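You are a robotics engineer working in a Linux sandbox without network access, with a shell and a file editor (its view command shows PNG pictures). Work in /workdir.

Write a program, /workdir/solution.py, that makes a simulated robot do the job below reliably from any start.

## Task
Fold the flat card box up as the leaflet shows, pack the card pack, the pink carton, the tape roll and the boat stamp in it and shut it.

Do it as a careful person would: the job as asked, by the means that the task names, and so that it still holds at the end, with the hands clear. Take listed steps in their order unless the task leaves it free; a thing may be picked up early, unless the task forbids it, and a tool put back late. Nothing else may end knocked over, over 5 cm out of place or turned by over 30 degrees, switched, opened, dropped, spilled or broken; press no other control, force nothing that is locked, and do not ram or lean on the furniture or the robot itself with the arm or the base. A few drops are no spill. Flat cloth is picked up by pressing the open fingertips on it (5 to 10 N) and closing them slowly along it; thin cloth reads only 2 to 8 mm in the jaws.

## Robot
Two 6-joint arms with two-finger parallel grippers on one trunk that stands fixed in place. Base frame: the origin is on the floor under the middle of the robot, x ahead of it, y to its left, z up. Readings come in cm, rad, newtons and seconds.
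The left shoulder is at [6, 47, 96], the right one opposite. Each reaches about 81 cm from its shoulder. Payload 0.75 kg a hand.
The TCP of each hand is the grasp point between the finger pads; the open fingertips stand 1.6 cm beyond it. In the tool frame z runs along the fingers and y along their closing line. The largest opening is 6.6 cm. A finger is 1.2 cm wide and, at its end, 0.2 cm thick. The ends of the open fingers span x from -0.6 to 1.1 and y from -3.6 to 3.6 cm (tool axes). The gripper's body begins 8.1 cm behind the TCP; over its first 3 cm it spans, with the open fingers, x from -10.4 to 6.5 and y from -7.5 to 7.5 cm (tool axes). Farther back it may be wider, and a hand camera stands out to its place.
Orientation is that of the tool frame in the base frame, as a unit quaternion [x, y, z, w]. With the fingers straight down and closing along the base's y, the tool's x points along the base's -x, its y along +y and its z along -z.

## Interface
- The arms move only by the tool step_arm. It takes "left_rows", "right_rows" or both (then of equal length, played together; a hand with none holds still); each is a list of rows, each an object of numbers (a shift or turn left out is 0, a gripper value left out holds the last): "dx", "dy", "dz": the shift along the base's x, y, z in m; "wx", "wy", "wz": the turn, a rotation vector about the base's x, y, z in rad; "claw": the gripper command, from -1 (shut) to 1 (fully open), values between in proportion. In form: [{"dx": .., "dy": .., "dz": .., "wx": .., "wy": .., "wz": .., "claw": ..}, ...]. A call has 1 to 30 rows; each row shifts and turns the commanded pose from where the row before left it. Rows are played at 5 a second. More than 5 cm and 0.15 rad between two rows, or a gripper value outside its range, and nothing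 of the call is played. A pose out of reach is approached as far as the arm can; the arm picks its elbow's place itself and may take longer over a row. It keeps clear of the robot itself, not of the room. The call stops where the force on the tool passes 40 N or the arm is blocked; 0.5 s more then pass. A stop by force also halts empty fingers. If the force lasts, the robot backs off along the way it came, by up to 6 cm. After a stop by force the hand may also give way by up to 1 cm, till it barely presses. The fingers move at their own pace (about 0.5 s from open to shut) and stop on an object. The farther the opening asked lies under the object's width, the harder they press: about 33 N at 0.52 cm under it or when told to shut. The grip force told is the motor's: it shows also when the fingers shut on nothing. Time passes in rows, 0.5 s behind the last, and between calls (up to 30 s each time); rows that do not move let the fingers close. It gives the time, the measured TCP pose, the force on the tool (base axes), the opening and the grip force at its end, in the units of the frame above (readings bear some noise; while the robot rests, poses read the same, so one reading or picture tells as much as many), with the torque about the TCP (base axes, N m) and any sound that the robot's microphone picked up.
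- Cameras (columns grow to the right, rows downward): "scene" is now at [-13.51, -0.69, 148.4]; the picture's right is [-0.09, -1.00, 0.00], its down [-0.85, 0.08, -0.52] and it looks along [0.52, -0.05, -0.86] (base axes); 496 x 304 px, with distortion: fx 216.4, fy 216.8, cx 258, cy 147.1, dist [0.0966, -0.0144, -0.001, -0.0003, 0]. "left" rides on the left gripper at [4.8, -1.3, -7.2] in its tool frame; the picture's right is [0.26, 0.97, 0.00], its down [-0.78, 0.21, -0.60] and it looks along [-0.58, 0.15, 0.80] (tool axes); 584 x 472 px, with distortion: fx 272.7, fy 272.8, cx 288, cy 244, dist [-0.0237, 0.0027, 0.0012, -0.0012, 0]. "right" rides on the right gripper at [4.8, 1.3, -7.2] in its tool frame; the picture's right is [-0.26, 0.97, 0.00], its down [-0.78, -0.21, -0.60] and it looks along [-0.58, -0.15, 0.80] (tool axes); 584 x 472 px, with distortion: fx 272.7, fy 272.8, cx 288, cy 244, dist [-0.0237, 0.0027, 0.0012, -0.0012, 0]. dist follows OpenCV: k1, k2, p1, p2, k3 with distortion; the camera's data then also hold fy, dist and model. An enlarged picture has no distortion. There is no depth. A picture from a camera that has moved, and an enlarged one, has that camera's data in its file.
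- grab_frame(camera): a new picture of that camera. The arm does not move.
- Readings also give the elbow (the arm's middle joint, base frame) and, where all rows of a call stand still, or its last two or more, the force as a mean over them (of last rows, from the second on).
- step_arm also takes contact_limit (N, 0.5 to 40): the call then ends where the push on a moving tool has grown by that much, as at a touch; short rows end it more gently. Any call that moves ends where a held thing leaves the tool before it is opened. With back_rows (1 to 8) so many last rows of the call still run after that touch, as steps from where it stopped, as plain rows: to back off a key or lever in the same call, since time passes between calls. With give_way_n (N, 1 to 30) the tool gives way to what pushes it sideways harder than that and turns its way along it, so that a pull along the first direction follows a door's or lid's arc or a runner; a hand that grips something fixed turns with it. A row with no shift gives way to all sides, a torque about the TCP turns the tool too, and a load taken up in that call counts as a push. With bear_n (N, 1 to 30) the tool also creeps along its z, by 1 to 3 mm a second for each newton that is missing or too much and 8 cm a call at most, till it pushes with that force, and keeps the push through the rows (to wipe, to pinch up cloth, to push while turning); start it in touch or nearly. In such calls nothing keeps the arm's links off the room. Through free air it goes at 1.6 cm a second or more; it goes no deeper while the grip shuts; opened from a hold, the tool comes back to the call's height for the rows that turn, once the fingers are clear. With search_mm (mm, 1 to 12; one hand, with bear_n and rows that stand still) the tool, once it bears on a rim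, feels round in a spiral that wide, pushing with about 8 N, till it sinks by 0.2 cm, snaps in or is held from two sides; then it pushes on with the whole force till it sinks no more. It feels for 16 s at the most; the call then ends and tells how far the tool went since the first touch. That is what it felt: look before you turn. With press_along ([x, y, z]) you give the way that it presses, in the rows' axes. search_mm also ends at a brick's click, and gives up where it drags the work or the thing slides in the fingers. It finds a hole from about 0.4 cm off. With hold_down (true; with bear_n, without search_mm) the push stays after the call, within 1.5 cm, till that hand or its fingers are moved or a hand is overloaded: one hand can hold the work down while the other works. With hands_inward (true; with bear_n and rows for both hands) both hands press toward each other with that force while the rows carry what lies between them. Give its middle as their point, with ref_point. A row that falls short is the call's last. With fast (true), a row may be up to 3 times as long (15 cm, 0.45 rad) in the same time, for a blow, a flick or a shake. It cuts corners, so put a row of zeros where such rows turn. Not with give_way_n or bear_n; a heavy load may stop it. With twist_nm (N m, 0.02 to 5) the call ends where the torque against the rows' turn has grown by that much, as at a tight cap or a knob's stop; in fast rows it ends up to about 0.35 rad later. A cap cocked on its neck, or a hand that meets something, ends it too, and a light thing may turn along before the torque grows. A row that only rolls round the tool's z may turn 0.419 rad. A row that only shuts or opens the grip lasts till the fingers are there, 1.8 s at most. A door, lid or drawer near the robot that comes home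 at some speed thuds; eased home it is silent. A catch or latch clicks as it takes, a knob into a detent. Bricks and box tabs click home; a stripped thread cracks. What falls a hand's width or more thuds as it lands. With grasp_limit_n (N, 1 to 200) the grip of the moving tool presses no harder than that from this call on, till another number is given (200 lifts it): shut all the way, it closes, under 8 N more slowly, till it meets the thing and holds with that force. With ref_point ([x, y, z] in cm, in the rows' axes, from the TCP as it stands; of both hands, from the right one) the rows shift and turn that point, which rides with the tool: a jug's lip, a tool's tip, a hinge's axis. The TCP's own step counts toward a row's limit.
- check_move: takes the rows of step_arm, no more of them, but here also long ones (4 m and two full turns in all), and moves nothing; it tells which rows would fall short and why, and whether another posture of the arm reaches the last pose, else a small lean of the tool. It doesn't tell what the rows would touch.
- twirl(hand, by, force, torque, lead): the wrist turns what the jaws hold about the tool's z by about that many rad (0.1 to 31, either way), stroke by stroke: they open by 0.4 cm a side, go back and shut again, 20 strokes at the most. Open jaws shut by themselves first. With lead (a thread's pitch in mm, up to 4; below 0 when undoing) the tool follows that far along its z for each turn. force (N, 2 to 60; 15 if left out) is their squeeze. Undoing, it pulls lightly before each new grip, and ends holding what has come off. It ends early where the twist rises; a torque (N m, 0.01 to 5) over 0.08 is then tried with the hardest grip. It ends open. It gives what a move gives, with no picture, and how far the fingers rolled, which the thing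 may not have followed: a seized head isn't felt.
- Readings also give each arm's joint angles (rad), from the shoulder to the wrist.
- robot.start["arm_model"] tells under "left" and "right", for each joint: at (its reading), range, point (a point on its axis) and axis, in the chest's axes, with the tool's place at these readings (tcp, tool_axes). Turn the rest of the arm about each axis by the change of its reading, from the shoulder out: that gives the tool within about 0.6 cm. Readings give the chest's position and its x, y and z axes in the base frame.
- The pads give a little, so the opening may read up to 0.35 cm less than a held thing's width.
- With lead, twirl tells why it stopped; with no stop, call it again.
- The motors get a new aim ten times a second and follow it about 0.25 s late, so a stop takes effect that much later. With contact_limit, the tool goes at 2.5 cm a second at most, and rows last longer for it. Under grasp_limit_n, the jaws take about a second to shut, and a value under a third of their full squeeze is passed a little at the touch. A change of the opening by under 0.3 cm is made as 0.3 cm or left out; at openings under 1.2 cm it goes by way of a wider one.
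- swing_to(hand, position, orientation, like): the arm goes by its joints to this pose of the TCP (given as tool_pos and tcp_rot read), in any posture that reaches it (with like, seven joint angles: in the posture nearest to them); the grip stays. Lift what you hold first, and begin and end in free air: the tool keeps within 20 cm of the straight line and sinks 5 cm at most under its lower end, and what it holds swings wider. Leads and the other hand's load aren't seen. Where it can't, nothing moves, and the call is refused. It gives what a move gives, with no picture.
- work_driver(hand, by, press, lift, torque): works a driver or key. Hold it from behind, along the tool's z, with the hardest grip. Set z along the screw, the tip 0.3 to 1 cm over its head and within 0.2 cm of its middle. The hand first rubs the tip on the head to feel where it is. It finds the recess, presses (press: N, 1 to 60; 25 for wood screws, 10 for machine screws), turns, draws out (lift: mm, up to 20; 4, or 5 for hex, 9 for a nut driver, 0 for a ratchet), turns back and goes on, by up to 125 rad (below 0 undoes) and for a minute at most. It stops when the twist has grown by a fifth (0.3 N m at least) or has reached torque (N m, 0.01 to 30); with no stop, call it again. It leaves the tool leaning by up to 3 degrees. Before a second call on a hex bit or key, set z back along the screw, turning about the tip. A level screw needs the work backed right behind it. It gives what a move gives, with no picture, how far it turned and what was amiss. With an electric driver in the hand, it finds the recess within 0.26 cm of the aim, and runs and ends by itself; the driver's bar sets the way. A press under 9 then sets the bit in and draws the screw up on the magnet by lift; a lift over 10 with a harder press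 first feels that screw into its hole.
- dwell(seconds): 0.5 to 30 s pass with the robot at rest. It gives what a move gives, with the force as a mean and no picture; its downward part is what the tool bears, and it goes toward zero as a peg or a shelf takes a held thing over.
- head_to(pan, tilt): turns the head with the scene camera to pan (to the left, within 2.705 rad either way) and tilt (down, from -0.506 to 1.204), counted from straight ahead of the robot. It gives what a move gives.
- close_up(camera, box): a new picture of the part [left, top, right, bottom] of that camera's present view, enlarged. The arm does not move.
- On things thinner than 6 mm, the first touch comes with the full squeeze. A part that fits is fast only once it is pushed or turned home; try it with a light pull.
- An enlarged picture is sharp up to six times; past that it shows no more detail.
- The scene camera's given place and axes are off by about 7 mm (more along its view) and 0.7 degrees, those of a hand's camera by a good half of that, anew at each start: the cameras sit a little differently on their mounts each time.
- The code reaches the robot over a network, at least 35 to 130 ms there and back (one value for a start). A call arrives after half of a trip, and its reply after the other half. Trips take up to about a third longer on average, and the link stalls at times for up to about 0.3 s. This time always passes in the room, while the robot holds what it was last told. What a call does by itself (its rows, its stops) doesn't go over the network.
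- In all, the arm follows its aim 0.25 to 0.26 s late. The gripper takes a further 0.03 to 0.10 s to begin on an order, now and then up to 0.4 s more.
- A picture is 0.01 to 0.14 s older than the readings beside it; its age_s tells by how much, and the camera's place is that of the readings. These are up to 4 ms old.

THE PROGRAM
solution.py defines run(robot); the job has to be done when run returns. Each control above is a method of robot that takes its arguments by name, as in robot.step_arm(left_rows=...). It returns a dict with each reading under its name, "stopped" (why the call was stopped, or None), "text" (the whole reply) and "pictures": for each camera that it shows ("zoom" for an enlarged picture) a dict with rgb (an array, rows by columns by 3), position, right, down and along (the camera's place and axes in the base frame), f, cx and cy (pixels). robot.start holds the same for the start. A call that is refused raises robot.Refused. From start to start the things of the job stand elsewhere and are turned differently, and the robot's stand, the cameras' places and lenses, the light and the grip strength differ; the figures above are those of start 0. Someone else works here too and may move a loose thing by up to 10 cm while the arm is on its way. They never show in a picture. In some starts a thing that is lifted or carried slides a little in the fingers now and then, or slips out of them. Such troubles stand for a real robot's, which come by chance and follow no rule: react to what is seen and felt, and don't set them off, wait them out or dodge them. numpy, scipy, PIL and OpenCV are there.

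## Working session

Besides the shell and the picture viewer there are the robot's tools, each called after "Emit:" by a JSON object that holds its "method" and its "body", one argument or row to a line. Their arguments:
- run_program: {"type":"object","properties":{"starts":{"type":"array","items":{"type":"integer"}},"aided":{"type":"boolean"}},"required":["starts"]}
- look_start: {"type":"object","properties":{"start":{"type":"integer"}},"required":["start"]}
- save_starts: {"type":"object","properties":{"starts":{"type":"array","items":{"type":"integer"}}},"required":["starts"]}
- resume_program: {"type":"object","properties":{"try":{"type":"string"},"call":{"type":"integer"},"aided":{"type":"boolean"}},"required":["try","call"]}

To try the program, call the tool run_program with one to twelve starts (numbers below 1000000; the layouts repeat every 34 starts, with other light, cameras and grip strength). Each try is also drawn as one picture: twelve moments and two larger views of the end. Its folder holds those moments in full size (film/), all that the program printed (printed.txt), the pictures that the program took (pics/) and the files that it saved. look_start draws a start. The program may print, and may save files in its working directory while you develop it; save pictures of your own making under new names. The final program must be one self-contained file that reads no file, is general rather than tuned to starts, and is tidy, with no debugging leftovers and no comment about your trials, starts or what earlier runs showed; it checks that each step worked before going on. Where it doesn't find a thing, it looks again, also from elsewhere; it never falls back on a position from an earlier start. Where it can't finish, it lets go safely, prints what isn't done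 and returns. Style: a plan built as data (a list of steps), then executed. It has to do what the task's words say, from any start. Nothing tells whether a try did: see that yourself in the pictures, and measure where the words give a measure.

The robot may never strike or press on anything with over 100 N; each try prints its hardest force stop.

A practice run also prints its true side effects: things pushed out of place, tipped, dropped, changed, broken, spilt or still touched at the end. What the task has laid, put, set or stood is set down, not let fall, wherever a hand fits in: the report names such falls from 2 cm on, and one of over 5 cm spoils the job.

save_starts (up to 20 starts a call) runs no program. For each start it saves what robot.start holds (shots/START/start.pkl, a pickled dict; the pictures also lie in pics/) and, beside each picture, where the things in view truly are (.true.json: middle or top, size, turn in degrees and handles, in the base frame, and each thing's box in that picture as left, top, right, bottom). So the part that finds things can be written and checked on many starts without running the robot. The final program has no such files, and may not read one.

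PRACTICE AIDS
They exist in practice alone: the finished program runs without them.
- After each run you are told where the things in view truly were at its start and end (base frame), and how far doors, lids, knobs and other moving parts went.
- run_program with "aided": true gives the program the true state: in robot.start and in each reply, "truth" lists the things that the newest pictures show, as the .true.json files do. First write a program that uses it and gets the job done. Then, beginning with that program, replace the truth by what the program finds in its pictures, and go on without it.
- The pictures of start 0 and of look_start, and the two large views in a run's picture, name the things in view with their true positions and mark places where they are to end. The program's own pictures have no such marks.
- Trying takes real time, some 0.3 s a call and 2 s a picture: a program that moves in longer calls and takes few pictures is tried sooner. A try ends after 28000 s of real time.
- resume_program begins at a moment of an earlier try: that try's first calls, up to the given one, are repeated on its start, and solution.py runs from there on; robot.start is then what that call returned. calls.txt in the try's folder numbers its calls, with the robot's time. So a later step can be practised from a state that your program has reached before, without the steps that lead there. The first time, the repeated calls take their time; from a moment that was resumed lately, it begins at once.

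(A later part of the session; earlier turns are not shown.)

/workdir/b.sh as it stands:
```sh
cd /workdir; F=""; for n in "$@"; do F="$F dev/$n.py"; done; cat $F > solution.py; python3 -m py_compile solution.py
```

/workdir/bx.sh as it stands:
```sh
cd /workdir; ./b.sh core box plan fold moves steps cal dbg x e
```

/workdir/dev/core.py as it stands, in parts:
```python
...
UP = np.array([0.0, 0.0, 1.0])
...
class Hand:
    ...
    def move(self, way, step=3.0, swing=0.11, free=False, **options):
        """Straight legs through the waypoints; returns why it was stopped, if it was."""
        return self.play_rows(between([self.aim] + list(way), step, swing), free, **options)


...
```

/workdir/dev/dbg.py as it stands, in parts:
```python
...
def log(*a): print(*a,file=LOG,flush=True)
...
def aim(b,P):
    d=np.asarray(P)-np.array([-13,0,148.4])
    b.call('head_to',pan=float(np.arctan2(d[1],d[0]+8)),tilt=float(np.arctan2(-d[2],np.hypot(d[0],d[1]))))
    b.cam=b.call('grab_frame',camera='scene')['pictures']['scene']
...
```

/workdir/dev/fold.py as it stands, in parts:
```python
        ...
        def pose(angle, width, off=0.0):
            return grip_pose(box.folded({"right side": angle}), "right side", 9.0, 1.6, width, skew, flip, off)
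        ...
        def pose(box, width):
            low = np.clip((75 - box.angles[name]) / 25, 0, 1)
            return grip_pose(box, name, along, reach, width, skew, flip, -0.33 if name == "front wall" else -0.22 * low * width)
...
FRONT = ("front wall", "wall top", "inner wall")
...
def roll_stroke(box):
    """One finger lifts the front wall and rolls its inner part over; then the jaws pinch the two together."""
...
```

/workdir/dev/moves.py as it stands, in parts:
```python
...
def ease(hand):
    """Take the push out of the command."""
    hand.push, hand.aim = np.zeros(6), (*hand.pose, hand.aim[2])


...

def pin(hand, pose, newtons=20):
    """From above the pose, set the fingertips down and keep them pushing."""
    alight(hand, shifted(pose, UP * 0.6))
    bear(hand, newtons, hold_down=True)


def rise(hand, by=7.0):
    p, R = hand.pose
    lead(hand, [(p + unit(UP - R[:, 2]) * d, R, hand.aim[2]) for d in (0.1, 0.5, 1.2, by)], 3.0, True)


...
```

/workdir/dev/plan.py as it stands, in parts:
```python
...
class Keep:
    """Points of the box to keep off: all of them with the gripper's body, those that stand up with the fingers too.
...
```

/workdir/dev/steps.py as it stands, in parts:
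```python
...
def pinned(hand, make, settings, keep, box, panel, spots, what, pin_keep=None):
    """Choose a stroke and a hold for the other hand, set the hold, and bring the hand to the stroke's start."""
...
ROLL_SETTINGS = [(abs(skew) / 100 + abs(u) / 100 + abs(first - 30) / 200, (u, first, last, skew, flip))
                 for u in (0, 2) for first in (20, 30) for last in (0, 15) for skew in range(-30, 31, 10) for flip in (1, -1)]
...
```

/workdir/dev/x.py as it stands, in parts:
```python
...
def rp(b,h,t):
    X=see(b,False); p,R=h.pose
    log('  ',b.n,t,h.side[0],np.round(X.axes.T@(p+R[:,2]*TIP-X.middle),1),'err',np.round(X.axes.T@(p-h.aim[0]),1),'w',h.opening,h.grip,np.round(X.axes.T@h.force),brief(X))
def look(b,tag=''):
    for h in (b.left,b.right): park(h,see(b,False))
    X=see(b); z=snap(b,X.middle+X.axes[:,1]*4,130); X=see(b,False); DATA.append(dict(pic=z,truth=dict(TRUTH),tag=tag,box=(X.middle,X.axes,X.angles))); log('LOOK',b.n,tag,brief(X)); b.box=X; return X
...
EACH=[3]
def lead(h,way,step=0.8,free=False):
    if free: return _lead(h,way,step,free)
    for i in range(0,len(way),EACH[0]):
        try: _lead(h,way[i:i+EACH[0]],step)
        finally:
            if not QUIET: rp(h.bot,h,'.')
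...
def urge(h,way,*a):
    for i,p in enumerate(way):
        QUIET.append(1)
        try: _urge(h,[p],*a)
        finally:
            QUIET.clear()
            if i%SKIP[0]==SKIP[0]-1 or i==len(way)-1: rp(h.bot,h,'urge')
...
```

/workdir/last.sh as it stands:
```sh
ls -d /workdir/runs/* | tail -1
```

View /workdir/tmp/a.png

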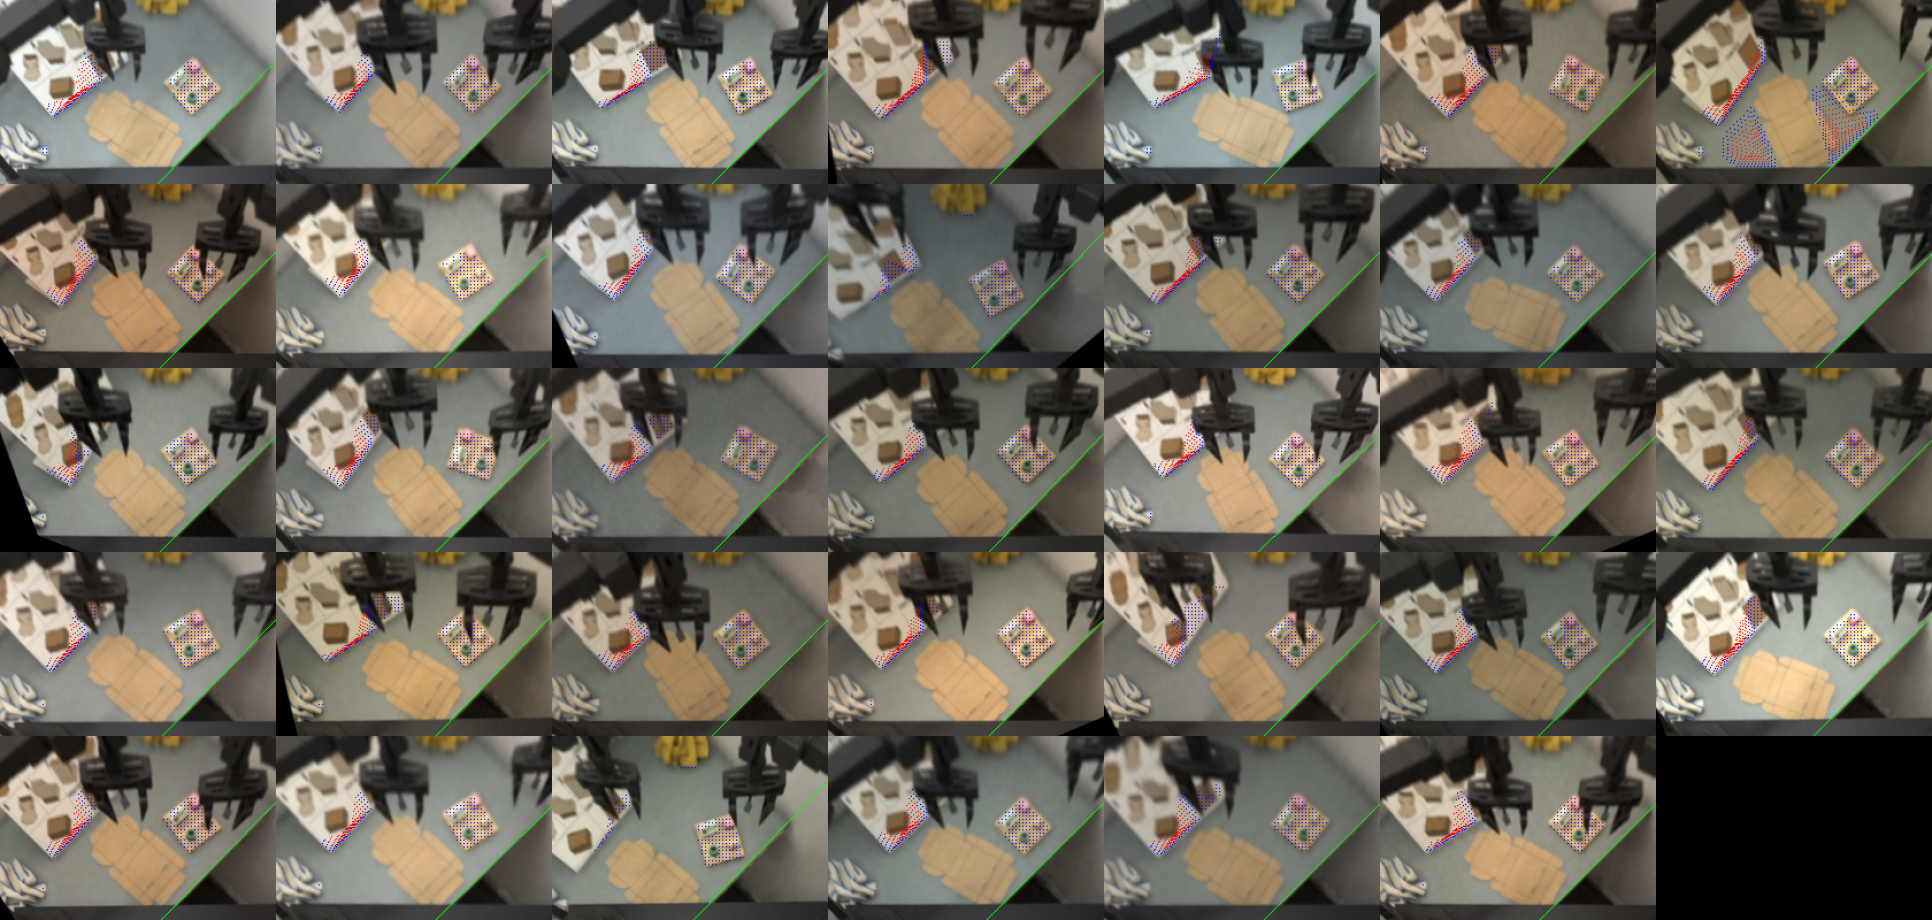

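```bash
cd /workdir; sed -n '/^def job/,$p' runs/046_start1/solution.py; cat runs/046_start1/log.txt | cut -c1-200 | tail -22;  sed -n '/^def job/,$p' runs/047_start1/solution.py; cat runs/047_start1/log.txt | cut -c1-220 | tail -22
```

```text
def job(b):
    L,H=b.left,b.right; SKIP[0]=1; EACH[0]=1
    X=see(b); p,R=H.pose; rp(b,H,'s')
    rise(L)
    X=see(b)
    def make(u,tilt,toward,spin): return [at(X.point('floor',u,-6.35,4.7), leaning(heading(spin), heading(toward) * tilt))]
    S=[(abs(u+5)/30+tilt/100+abs(np.sin(np.radians(spin-X.yaw)))/3,(u,tilt,toward,spin)) for u in (-5,-6,-7) for tilt in (15,25,35,45) for toward in range(90,250,15) for spin in range(0,360,30)]
    pose=make(*choose(L,make,S,Keep([X],PANELS),'press'))[0]
    travel(L,backed(pose,6),X)
    alight(L,shifted(pose,UP*0.3))
    for n in (5,12,20,30):
        bear(L,n); log({k:(TRUTH[k]['now']) for k in FRONT})
    shot(b)
    p,R=H.pose
    lead(H, [(p, R, 2.5)])
    rise(L)
    lead(H, [(p + UP * 2, R, 2.5), (p + UP * 5, R, 2.5)], 1.5)
    rise(H,3)
    look(b)
   4 s r [ 0.1 -6.5  0.4] err [-0. -0.  0.] w 0.84 24.0 [2. 8. 1.] [11.81 23.29] yaw -18 z 74.1 tilt 0 fw:90 wt:71 iw:109 rs:88 rfe:91 rbe:91 ls:88 lfe:91 lbe:92
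   chose press [0.68 0.   0.68] ((-7, 25, 150, 30), None)
   11 bear l [-7.  -6.5  4.9] err [0. 0. 0.] w 0.0 17.6 [ 0. -1.  8.] [11.85 23.42] yaw -18 z 74.2 tilt 1 fw:90 wt:72 iw:108 rs:88 rfe:91 rbe:91 ls:88 lfe:91 lbe:77
{'front wall': 89.9, 'wall top': 72.5, 'inner wall': 107.8}
   12 bear l [-7.  -6.5  5. ] err [0. 0. 0.] w 0.0 17.7 [ 1. -3. 16.] [11.88 23.45] yaw -18 z 74.2 tilt 1 fw:90 wt:73 iw:107 rs:88 rfe:91 rbe:91 ls:88 lfe:91 lbe:77
{'front wall': 89.8, 'wall top': 72.9, 'inner wall': 107.3}
   13 bear l [-7.  -6.5  5. ] err [0. 0. 0.] w 0.0 17.7 [ 1. -4. 15.] [11.88 23.45] yaw -18 z 74.2 tilt 1 fw:90 wt:73 iw:107 rs:88 rfe:91 rbe:91 ls:88 lfe:91 lbe:77
{'front wall': 89.8, 'wall top': 72.9, 'inner wall': 107.3}
   14 bear l [-7.  -6.5  5. ] err [0. 0. 0.] w 0.0 17.6 [ 1. -3. 17.] [11.87 23.46] yaw -18 z 74.2 tilt 1 fw:90 wt:73 iw:107 rs:88 rfe:91 rbe:91 ls:88 lfe:91 lbe:77
{'front wall': 89.8, 'wall top': 73.0, 'inner wall': 107.3}
SOUND heard: click, click
   16 . r [ 0.3 -6.6  0.3] err [ 0.2 -0.1 -0.1] w 2.52 0.1 [ 2.  6. -3.] [11.87 23.46] yaw -18 z 74.1 tilt 0 fw:89 wt:82 iw:97 rs:89 rfe:91 rbe:91 ls:89 lfe:91 lbe:77
   18 . r [ 0.3 -7.   1.9] err [ 0.2 -0.5 -0.5] w 2.52 0.0 [ 1.  3. -6.] [11.87 23.46] yaw -18 z 74.1 tilt 0 fw:89 wt:82 iw:97 rs:89 rfe:91 rbe:91 ls:89 lfe:91 lbe:77
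   19 . r [ 0.4 -6.8  5. ] err [ 0.3 -0.3 -0.4] w 2.52 0.1 [ 1.  1. -5.] [11.87 23.46] yaw -18 z 74.1 tilt 0 fw:89 wt:82 iw:97 rs:89 rfe:91 rbe:91 ls:89 lfe:91 lbe:77
LOOK 25  [11.89 23.45] yaw -18 z 74.1 tilt 0 fw:89 wt:82 iw:97 rs:89 rfe:91 rbe:91 ls:89 lfe:90 lbe:77
end 25
def job(b):
    L,H=b.left,b.right; SKIP[0]=1; EACH[0]=2
    raise_back(b)
    look(b)
LOOK 5  [11.89 23.45] yaw -18 z 74.1 tilt 0 fw:89 wt:82 iw:97 rs:89 rfe:90 rbe:91 ls:89 lfe:90 lbe:77
   chose raise the back wall [0.34 0.06 0.  ] ((30, 1), (-3, 0, -1))
   13 . r [-0.1 -6.5  2.2] err [-0.1  0.3  0.2] w 0.84 23.8 [-0. -1.  5.] [12.26 23.24] yaw -18 z 74.2 tilt 1 fw:90 wt:82 iw:98 rs:89 rfe:90 rbe:91 ls:89 lfe:90 lbe:77
   14 . r [-0.1 -6.5  2.1] err [0.1 0.3 0. ] w 0.84 24.6 [ 6.  6. -9.] [11.94 23.59] yaw -18 z 76.5 tilt 21 fw:90 wt:82 iw:98 rs:89 rfe:90 rbe:91 ls:89 lfe:90 lbe:77
   16 . l [-3.4 19.7 -0.1] err [-0.1 -0.1  0.1] w 5.5 0.0 [1. 2. 2.] [11.96 23.62] yaw -18 z 76.6 tilt 21 fw:90 wt:82 iw:98 rs:89 rfe:90 rbe:91 ls:89 lfe:90 lbe:77
   17 . r [-0.1 -6.4  2.2] err [0.1 0.4 0.2] w 0.86 24.2 [ -5. -10.   4.] [12.54 23.43] yaw -18 z 74.7 tilt 4 fw:91 wt:82 iw:98 bw:14 lid:11 rs:89 rfe:90 rbe:91 ls:89 lfe:90 lbe:77
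   18 . l [-3.5 15.8 10.2] err [ 0.2  0.7 -0.3] w 0.25 24.2 [ 0.  1. -8.] [12.59 23.7 ] yaw -18 z 75.0 tilt 7 fw:91 wt:82 iw:98 bw:22 lid:36 rs:89 rfe:90 rbe:91 ls:88 lfe:90 lbe:77
   19 . l [-3.5  8.7 13.7] err [ 0.1  0.6 -0. ] w 0.32 24.1 [-8.  7. -2.] [12.47 23.77] yaw -18 z 74.8 tilt 5 fw:91 wt:80 iw:100 bw:22 lid:31 rs:89 rfe:90 rbe:91 ls:89 lfe:90 lbe:87
   20 . l [-3.5  5.7 13.9] err [ 0.1  0.6 -0.1] w 0.29 23.9 [-8.  9. -2.] [12.46 23.77] yaw -18 z 74.7 tilt 4 fw:91 wt:80 iw:101 bw:74 lid:28 rs:89 rfe:90 rbe:91 ls:89 lfe:90 lbe:88
   22 . l [-3.5 13.6 12.4] err [-0.1  0.3 -0.1] w 0.21 24.2 [ 8. -2. -5.] [12.49 23.52] yaw -18 z 74.6 tilt 3 fw:91 wt:79 iw:101 bw:50 lid:15 rs:89 rfe:90 rbe:91 ls:89 lfe:90 lbe:88
   23 . l [-3.5 16.2 10.9] err [-0.   0.   0.1] w 3.02 0.1 [ 1. -1.  2.] [12.46 23.41] yaw -18 z 74.4 tilt 2 fw:90 wt:78 iw:102 bw:32 lid:17 rs:89 rfe:90 rbe:91 ls:89 lfe:90 lbe:88
   24 . l [-3.6 20.6 16.5] err [-0.1 -0.   0.2] w 3.02 0.1 [ 1. -1. -4.] [12.44 23.39] yaw -18 z 74.4 tilt 1 fw:90 wt:78 iw:102 bw:32 lid:18 rs:89 rfe:90 rbe:91 ls:89 lfe:90 lbe:88
   25 . r [ 2.4 -6.7  6.4] err [0.1 0.2 0.1] w 2.06 0.1 [ 1.  1. -5.] [12.45 23.42] yaw -18 z 74.1 tilt 0 fw:90 wt:77 iw:102 bw:29 lid:19 rs:89 rfe:90 rbe:91 ls:89 lfe:90 lbe:88
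LOOK 30  [12.45 23.43] yaw -18 z 74.1 tilt 0 fw:90 wt:77 iw:102 bw:29 lid:19 rs:89 rfe:90 rbe:91 ls:89 lfe:90 lbe:88
end 30
```

```bash
cd /workdir; sed -n '/^def job/,$p' runs/043_start1/solution.py; cat runs/043_start1/log.txt | cut -c1-130 | tail -26; sed -n '/^def job/,$p' runs/045_start1/solution.py;  cat runs/045_start1/log.txt | cut -c1-130 | tail
```

```text
def job(b):
    L,H=b.left,b.right; SKIP[0]=1; EACH[0]=1
    X=see(b); R=H.pose[1]; rp(b,H,'s')
    urge(H,[at(X.point('floor',0,-6.1,1.0),R,2.8),at(X.point('floor',0,-6.1,0.45),R,2.8)],0.04)
    lead(H,[at(X.point('floor',0,-6.2,0.45),R,0)]); shot(b)
    lead(H,[at(X.point('floor',0,-6.2,0.45),R,0)])
    lead(H,[at(X.point('floor',0,-6.8,0.45),R,0)])
    lead(H,[at(X.point('floor',0,-7.4,0.45),R,0)])
    lead(H,[at(X.point('floor',0,-6.3,0.45),R,0)])
    p,R,_=H.aim
    lead(H, [(p, R, 2.5), (p + UP * 5, R, 2.5)], 1.5)
    rise(H,3); rise(L)
    look(b)
   4 s r [-0.4 -6.2  1.9] err [-0.  0. -0.] w 3.04 1.1 [-2.  0.  3.] [11.81 23.26] yaw -18 z 74.1 tilt 0 fw:87 wt:74 iw:79 rs:90 r
   5 urge r [ 0.  -6.1  0.6] err [ 0.   0.  -0.4] w 2.77 1.0 [-4. -7.  3.] [11.81 23.26] yaw -18 z 74.1 tilt 0 fw:88 wt:84 iw:78 r
   6 urge r [ 0.1 -6.1  0.5] err [0.1 0.  0. ] w 2.77 0.9 [-2. -1.  4.] [11.81 23.26] yaw -18 z 74.1 tilt 0 fw:88 wt:84 iw:77 rs:8
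   7 . r [ 0.1 -6.5  0.4] err [ 0.1 -0.3 -0.1] w 0.84 23.7 [4. 9. 2.] [11.82 23.28] yaw -18 z 74.1 tilt 0 fw:90 wt:71 iw:109 rs:88
   9 . r [ 0.1 -6.5  0.4] err [ 0.1 -0.3 -0.1] w 0.84 23.7 [3. 9. 0.] [11.81 23.29] yaw -18 z 74.1 tilt 0 fw:90 wt:71 iw:109 rs:88
   10 . r [ 0.1 -6.5  0.4] err [ 0.1  0.3 -0.1] w 0.84 24.1 [ 5. 18. -5.] [11.81 23.29] yaw -18 z 74.1 tilt 0 fw:90 wt:70 iw:110 r
   11 . r [ 0.1 -6.5  0.4] err [-0.2  0.5 -0.1] w 0.84 24.1 [ 5. 17. -6.] [11.34 23.25] yaw -18 z 74.1 tilt 0 fw:90 wt:70 iw:110 r
   12 . r [ 0.1 -6.4  0.4] err [-0.2 -0.6 -0.1] w 0.84 23.8 [ -6. -18.   9.] [11.27 23.29] yaw -18 z 74.1 tilt 0 fw:90 wt:71 iw:10
   13 . r [ 0.2 -6.2  0.3] err [-0.  -0.3 -0.1] w 2.52 0.1 [-4. -8.  4.] [11.27 23.29] yaw -18 z 74.1 tilt 0 fw:90 wt:70 iw:109 rs
   14 . r [ 0.5 -6.4  4.9] err [ 0.2 -0.6 -0.5] w 2.54 0.4 [ 2.  4. -5.] [11.27 23.29] yaw -18 z 74.1 tilt 0 fw:70 wt:48 iw:64 rs:
LOOK 21  [11.55 20.47] yaw -19 z 74.1 tilt 0 fw:49 wt:46 iw:63 rs:83 rfe:85 rbe:91 ls:81 lfe:85 lbe:90
end 21
def job(b):
    L,H=b.left,b.right; SKIP[0]=1; EACH[0]=1
    X=see(b); p,R=H.pose; rp(b,H,'s')
    rise(L)
    X=see(b)
    def make(u,tilt,toward,spin): return [at(X.point('floor',u,-6.35,4.7), leaning(heading(spin), heading(toward) * tilt))]
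    S=[(abs(u+5)/30+tilt/100+abs(np.sin(np.radians(spin-X.yaw)))/3,(u,tilt,toward,spin)) for u in (-5,-6,-7) for tilt in (15,25,35,45) for toward in range(90,250,15) for spin in range(0,360,30)]
    pose=make(*choose(L,make,S,Keep([X],PANELS),'press'))[0]
    lead(L,[backed(pose,6)],3,True)
    alight(L,shifted(pose,UP*0.3))
    for n in (5,12,20,30):
        bear(L,n); log({k:(TRUTH[k]['now']) for k in FRONT})
    shot(b)
    p,R=H.pose
    lead(H, [(p, R, 2.5)])
    rise(L)
    lead(H, [(p + UP * 2, R, 2.5), (p + UP * 5, R, 2.5)], 1.5)
    rise(H,3)
    look(b)
   4 s r [ 0.1 -6.5  0.4] err [-0. -0.  0.] w 0.84 24.0 [2. 8. 1.] [11.81 23.29] yaw -18 z 74.1 tilt 0 fw:90 wt:71 iw:109 rs:88 rf
   chose press [0.68 0.   0.68] ((-7, 25, 150, 30), None)
end 6
TROUBLE the left arm can't get to [30.  7. 81.]
```

```bash
cd /workdir; cat > dev/e.py <<'E'
START=1
def P(x,y): return np.array([x,y,74.14])
GUESS.update(ls=85,rs=85,lbe=88,rbe=91,lfe=90,rfe=90)
def job(b):
    L,H=b.left,b.right; SKIP[0]=4; EACH[0]=1
    box=look(b); hand=H
    _, way = pinned(hand, roll_stroke(box), ROLL_SETTINGS, Keep([box], FRONT), box, "floor", [(0,u,v) for u in (-4,0) for v in (0,2)], "roll the front wall")
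    urge(hand, way[1:-1], 0.04)
    ease(hand)
    p,R,_=way[-1]
    lead(H,[(p+UP*0.4,R,2.1),(p+UP*0.4,R,0)]); log({k:(TRUTH[k]['now']) for k in FRONT})
    for dz in (0.1,-0.2,-0.5,-0.8,-1.1):
        H.move([(p+UP*dz,R,0)]*2,0.3); rp(b,H,'down')
    ease(H); p=H.aim[0]
    lead(hand, [(p, R, 2.5), (p + UP * 5, R, 2.5)], 1.5)
    rise(hand, 3); rise(L)
    look(b)
E
./bx.sh
```

```text
(no output)
```

Emit:
{"method": "resume_program", "body": {
  "try": "040_start1",
  "call": 325,
  "aided": true
}}

```text
start 1: the program ran to its end; ended at 587 s after 43 calls; force stops 1, the hardest at 40 N; side effects: order box is still touched; order box front is still touched; order box inner is still touched; picture: runs/056_start1/film.png
truly, at the start (base frame, cm): flat card box middle [37.4, 11.7, 74.1], turned -44.0 degrees; card pack middle [59.2, -4.0, 75.7], turned -43.0 degrees; flat card box inside top [37.5, 11.8, 74.3], turned -44.0 degrees; pink carton middle [65.4, -10.5, 75.7], turned -54.0 degrees; tape roll middle [52.0, -10.2, 75.7], turned 133.0 degrees; boat stamp middle [57.8, -16.4, 75.7], turned -37.0 degrees; flat card box right front ear middle [38.8, -2.3, 74.1], turned to -0.0 degrees (shut 90.0, open 0.0); flat card box left front ear middle [23.4, 12.8, 74.1], turned to -0.0 degrees (shut 90.0, open 0.0); flat card box front wall middle [31.3, 5.4, 74.1], turned to -0.0 degrees (shut 90.0, open 0.0); flat card box wall top middle [29.5, 3.6, 74.1], turned to -0.0 degrees (shut 90.0, open 0.0); flat card box inner wall middle [27.8, 1.9, 74.1], turned to 0.0 degrees (shut 90.0, open 0.0); flat card box left side middle [29.7, 19.3, 74.1], turned to 0.0 degrees (shut 90.0, open 0.0); flat card box left back ear middle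 [35.8, 25.5, 74.1], turned to 0.0 degrees (shut 90.0, open 0.0); flat card box right side middle [45.2, 4.2, 74.1], turned to 0.0 degrees (shut 90.0, open 0.0); flat card box back wall middle [43.6, 18.0, 74.1], turned to -0.0 degrees (shut 90.0, open 0.0); goods board middle [58.0, -10.0, 74.4], turned -47.0 degrees
truly, at the end (base frame, cm): flat card box middle [34.7, 2.0, 74.2], turned -16.0 degrees; card pack middle [59.2, -4.0, 75.7], turned -43.0 degrees; flat card box inside top [34.8, 2.2, 74.3], turned -16.0 degrees; pink carton middle [65.4, -10.5, 75.7], turned -54.0 degrees; tape roll middle [52.0, -10.2, 75.7], turned 133.0 degrees; boat stamp middle [57.8, -16.4, 75.7], turned -37.0 degrees; flat card box inner wall middle [33.1, -3.5, 76.6], turned to 99.5 degrees (shut 90.0, open 0.0); flat card box front wall middle [32.9, -4.4, 76.3], turned to 89.1 degrees (shut 90.0, open 0.0); flat card box wall top middle [33.0, -4.1, 78.6], turned to 72.5 degrees (shut 90.0, open 0.0); flat card box left side middle [26.3, 4.5, 76.3], turned to 88.0 degrees (shut 90.0, open 0.0); flat card box left back ear middle [30.4, 9.8, 76.4], turned to 91.5 degrees (shut 90.0, open 0.0); flat card box left front ear middle [27.2, -2.4, 76.4], turned to 89.7 degrees (shut 90.0, open 0.0); flat card box right front ear middle [38.8, -5.7, 76.4], turned to 89.7 degrees (shut 90.0, open 0.0); flat card box back wall middle [37.2, 10.5, 74.2], turned to 0.2 degrees (shut 90.0, open 0.0); flat card box right side middle [43.1, -0.4, 76.3], turned to 88.0 degrees (shut 90.0, open 0.0); flat card box right back ear middle [42.5, 6.3, 76.4], turned to 91.0 degrees (shut 90.0, open 0.0)
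truly, parts that move: flat card box right front ear turns from 90 (shut) to 0 (open) degrees: -0 at the start, -39.6 to 172 on the way, 89.7 at the end; flat card box left front ear turns from 90 (shut) to 0 (open) degrees: -0 at the start, -55.6 to 172 on the way, 89.7 at the end; flat card box front wall turns from 90 (shut) to 0 (open) degrees: -0 at the start, -1.2 to 94.7 on the way, 89.1 at the end; flat card box wall top turns from 90 (shut) to 0 (open) degrees: -0 at the start, -1.4 to 90.4 on the way, 72.5 at the end; flat card box inner wall turns from 90 (shut) to 0 (open) degrees: 0 at the start, -1.5 to 99.5 on the way, 99.5 at the end; flat card box left side turns from 90 (shut) to 0 (open) degrees: 0 at the start, -0.1 to 154.5 on the way, 88 at the end; flat card box left back ear turns from 90 (shut) to 0 (open) degrees: 0 at the start, -55.5 to 172 on the way, 91.5 at the end; flat card box right side turns from 90 (shut) to 0 (open) degrees: 0 at the start, 0 to 150.2 on the way, 88 at the end
```

```bash
cd /workdir; cat $(./last.sh)/log.txt | cut -c1-150
```

```text
LOOK 5  [11.42 23.2 ] yaw -18 z 74.1 tilt 0 rs:83 rfe:91 rbe:91 ls:85 lfe:92 lbe:88
   chose roll the front wall [0.2  0.37 0.31] ((0, 30, 15, 20, 1), (-4, 0, 30, 90, 180))
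   11 bear l [-4.2  0.2  0.3] err [0. 0. 0.] w 0.0 17.2 [-1.  3. 27.] [11.43 23.22] yaw -18 z 74.1 tilt 0 rs:83 rfe:91 rbe:91 ls:79 lfe:92 lbe:92
   25 urge r [ -0.8 -11.7   6.3] err [-0.   0.   0.1] w 0.0 18.5 [-2. -3. -0.] [11.99 23.22] yaw -16 z 74.1 tilt 0 fw:49 wt:12 iw:8 rs:83 rfe:91 rbe:9
   29 urge r [-0.3 -5.2  6.9] err [0.2 0.1 0.2] w 2.71 0.0 [ -4. -12.   3.] [11.98 23.24] yaw -16 z 74.1 tilt 0 fw:95 wt:32 iw:13 rs:82 rfe:135 rbe:91
   36 urge r [-0.7 -6.2  4. ] err [-0.1  0.5  0.6] w 5.56 0.9 [ 5.  8. 20.] [11.98 23.21] yaw -16 z 74.1 tilt 0 fw:88 wt:88 iw:15 rs:92 rfe:106 rbe:91
   41 urge r [-0.7 -6.1  1.5] err [-0.2  0.2  0.2] w 2.16 2.0 [ 4. 12.  2.] [11.82 23.28] yaw -16 z 74.1 tilt 0 fw:88 wt:87 iw:76 rs:89 rfe:90 rbe:91 
   42 . r [-0.7 -6.1  1.4] err [-0.2  0.5  0. ] w 2.21 2.7 [ 6. 16. -5.] [11.82 23.28] yaw -16 z 74.1 tilt 0 fw:88 wt:87 iw:76 rs:89 rfe:90 rbe:91 ls:
STOP stopped in row 1 (left hand): the force on the tool passed its limit at 40 N (the readings are from after the 
   43 . r [-0.7 -6.2  1.6] err [0. 0. 0.] w 1.3 24.2 [-3. -6.  2.] [11.82 23.14] yaw -16 z 74.1 tilt 0 fw:89 wt:73 iw:98 rs:88 rfe:90 rbe:91 ls:88 lfe
end 43
TROUBLE the right hand was stopped
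```

```bash
cd /workdir; cat > dev/e.py <<'E'
START=1
def P(x,y): return np.array([x,y,74.14])
GUESS.update(ls=85,rs=85,lbe=88,rbe=91,lfe=90,rfe=90)
def job(b):
    L,H=b.left,b.right; SKIP[0]=4; EACH[0]=1
    box=look(b); hand=H
    _, way = pinned(hand, roll_stroke(box), ROLL_SETTINGS, Keep([box], FRONT), box, "floor", [(0,u,v) for u in (-4,0) for v in (0,2)], "roll the front wall")
    urge(hand, way[1:-1], 0.04)
    ease(hand); rise(L)
    p,R,_=way[-1]; p=np.r_[H.pose[0][:2],p[2]]
    lead(H,[(p,R,2.1)]); log('n',b.n)
    lead(H,[(p,R,0)])
    for dz in (0,-0.3,-0.6,-0.9,-1.2):
        H.move([(p+UP*dz,R,0)]*2,0.3); rp(b,H,'down')
    ease(H); p=H.aim[0]
    lead(hand, [(p, R, 2.5), (p + UP * 5, R, 2.5)], 1.5)
    rise(hand, 3)
    look(b)
E
sed -i 's/def pin(hand, pose, newtons=20)/def pin(hand, pose, newtons=14)/' dev/moves.py; ./bx.sh
```

```text
(no output)
```

Emit:
{"method": "resume_program", "body": {
  "try": "040_start1",
  "call": 325,
  "aided": true
}}

```text
start 1: the program ran to its end; ended at 585 s after 40 calls; force stops 1, the hardest at 40 N; side effects: order box is still touched; order box inner is still touched; picture: runs/057_start1/film.png
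truly, at the start (base frame, cm): flat card box middle [37.4, 11.7, 74.1], turned -44.0 degrees; card pack middle [59.2, -4.0, 75.7], turned -43.0 degrees; flat card box inside top [37.5, 11.8, 74.3], turned -44.0 degrees; pink carton middle [65.4, -10.5, 75.7], turned -54.0 degrees; tape roll middle [52.0, -10.2, 75.7], turned 133.0 degrees; boat stamp middle [57.8, -16.4, 75.7], turned -37.0 degrees; flat card box right front ear middle [38.8, -2.3, 74.1], turned to -0.0 degrees (shut 90.0, open 0.0); flat card box left front ear middle [23.4, 12.8, 74.1], turned to -0.0 degrees (shut 90.0, open 0.0); flat card box front wall middle [31.3, 5.4, 74.1], turned to -0.0 degrees (shut 90.0, open 0.0); flat card box wall top middle [29.5, 3.6, 74.1], turned to -0.0 degrees (shut 90.0, open 0.0); flat card box inner wall middle [27.8, 1.9, 74.1], turned to 0.0 degrees (shut 90.0, open 0.0); flat card box left side middle [29.7, 19.3, 74.1], turned to 0.0 degrees (shut 90.0, open 0.0); flat card box left back ear middle [35.8, 25.5, 74.1], turned to 0.0 degrees (shut 90.0, open 0.0); flat card box right side middle [45.2, 4.2, 74.1], turned to 0.0 degrees (shut 90.0, open 0.0); flat card box back wall middle [43.6, 18.0, 74.1], turned to -0.0 degrees (shut 90.0, open 0.0); goods board middle [58.0, -10.0, 74.4], turned -47.0 degrees
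truly, at the end (base frame, cm): flat card box middle [34.9, 2.1, 74.1], turned -16.0 degrees; card pack middle [59.2, -4.0, 75.7], turned -43.0 degrees; flat card box inside top [34.9, 2.3, 74.3], turned -16.0 degrees; pink carton middle [65.4, -10.5, 75.7], turned -54.0 degrees; tape roll middle [52.0, -10.2, 75.7], turned 133.0 degrees; boat stamp middle [57.8, -16.4, 75.7], turned -37.0 degrees; flat card box wall top middle [33.0, -4.4, 78.5], turned to 91.1 degrees (shut 90.0, open 0.0); flat card box inner wall middle [33.7, -2.1, 78.1], turned to 16.1 degrees (shut 90.0, open 0.0); flat card box front wall middle [33.0, -4.5, 76.3], turned to 83.7 degrees (shut 90.0, open 0.0); flat card box left side middle [26.6, 4.5, 76.3], turned to 92.0 degrees (shut 90.0, open 0.0); flat card box left back ear middle [30.7, 9.8, 76.2], turned to 91.5 degrees (shut 90.0, open 0.0); flat card box right front ear middle [39.0, -5.1, 76.2], turned to 100.8 degrees (shut 90.0, open 0.0); flat card box left front ear middle [27.6, -1.7, 76.2], turned to 103.3 degrees (shut 90.0, open 0.0); flat card box back wall middle [37.3, 10.6, 74.2], turned to 0.2 degrees (shut 90.0, open 0.0); flat card box right side middle [43.1, -0.2, 76.3], turned to 91.6 degrees (shut 90.0, open 0.0); flat card box right back ear middle [42.5, 6.5, 76.2], turned to 91.1 degrees (shut 90.0, open 0.0)
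truly, parts that move: flat card box right front ear turns from 90 (shut) to 0 (open) degrees: -0 at the start, -0 to 137.8 on the way, 100.8 at the end; flat card box left front ear turns from 90 (shut) to 0 (open) degrees: -0 at the start, -0 to 120.7 on the way, 103.3 at the end; flat card box front wall turns from 90 (shut) to 0 (open) degrees: -0 at the start, -0 to 95.2 on the way, 83.7 at the end; flat card box wall top turns from 90 (shut) to 0 (open) degrees: -0 at the start, -0.4 to 93.8 on the way, 91.1 at the end; flat card box inner wall turns from 90 (shut) to 0 (open) degrees: 0 at the start, 0 to 16.2 on the way, 16.1 at the end; flat card box left side turns from 90 (shut) to 0 (open) degrees: 0 at the start, 0 to 92.1 on the way, 92 at the end; flat card box left back ear turns from 90 (shut) to 0 (open) degrees: 0 at the start, 0 to 91.5 on the way, 91.5 at the end; flat card box right side turns from 90 (shut) to 0 (open) degrees: 0 at the start, 0 to 91.9 on the way, 91.6 at the end
```

```bash
cd /workdir; cat $(./last.sh)/log.txt | cut -c1-140
```

```text
LOOK 5  [11.42 23.2 ] yaw -18 z 74.1 tilt 0 rs:83 rfe:91 rbe:91 ls:85 lfe:92 lbe:88
   chose roll the front wall [0.2  0.37 0.31] ((0, 30, 15, 20, 1), (-4, 0, 30, 90, 180))
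   11 bear l [-4.2  0.1  0.3] err [0. 0. 0.] w 0.0 17.5 [ 0.  1. 18.] [11.44 23.21] yaw -18 z 74.1 tilt 0 rs:83 rfe:91 rbe:91 ls:79 lfe:92 l
   25 urge r [ -0.6 -11.7   6.3] err [0.  0.1 0.2] w 0.0 18.4 [-4. -6.  0.] [12.03 23.09] yaw -16 z 74.1 tilt 0 fw:51 wt:9 iw:8 rs:83 rfe:91
   33 urge r [-0.7 -5.   6.7] err [-0.3  0.3  0.1] w 2.75 0.0 [-0. -1.  4.] [12.02 23.11] yaw -16 z 74.1 tilt 0 fw:95 wt:34 iw:14 rs:80 rfe:
   39 urge r [-0.4 -6.6  4.1] err [0.1 0.3 0.7] w 5.38 0.1 [-2. -5. 25.] [12.01 23.15] yaw -16 z 74.1 tilt 0 fw:83 wt:93 iw:14 rs:92 rfe:101
STOP stopped in row 2 (right hand): the force on the tool passed its limit at 40 N (the readings are from after the
end 40
TROUBLE the right hand was stopped
```

```bash
cd /workdir; ls; ls dev tmp; wc -l dev/*.py; cat b.sh bx.sh lg.sh last.sh
```

```text
__pycache__
b.sh
bx.sh
dev
last.sh
lg.sh
mont.py
pics
runs
shots
solution.py
start0
tmp
vis.py
dev:
box.py
cal.py
calib.py
core.py
dbg.py
e.py
fold.py
moves.py
old
plan.py
room.py
sight.py
steps.py
x.py
y.py

tmp:
a.png
an1.py
an2.py
b.png
c1.py
c2.py
c3.py
cal_033_start1.pkl
cal_033_start2.pkl
cal_033_start42.pkl
geo.py
k.py
k2.py
k3.py
k4.py
log.txt
m0.png
m1.png
m2.png
o1
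off.py
r.py
s1.py
s2.py
v.py
w1.py
w2.py
w3.py
w4.py
w5.py
   97 dev/box.py
    1 dev/cal.py
   92 dev/calib.py
  241 dev/core.py
   49 dev/dbg.py
   18 dev/e.py
  214 dev/fold.py
  107 dev/moves.py
  175 dev/plan.py
   37 dev/room.py
  267 dev/sight.py
  239 dev/steps.py
   77 dev/x.py
   56 dev/y.py
 1670 total
cd /workdir; F=""; for n in "$@"; do F="$F dev/$n.py"; done; cat $F > solution.py; python3 -m py_compile solution.py
cd /workdir; ./b.sh core box plan fold moves steps cal dbg x e
cat $(/workdir/last.sh)/log.txt | cut -c1-240 | sed -E "s/ (rs|ls|rfe|lfe|rbe|lbe|fw):(8[6-9]|9[0-3])//g; s/ wt:(7[6-9]|8.) iw:(9.|10[0-3])//; s/ z 74.[12] tilt [01] / /"
ls -d /workdir/runs/* | tail -1
```

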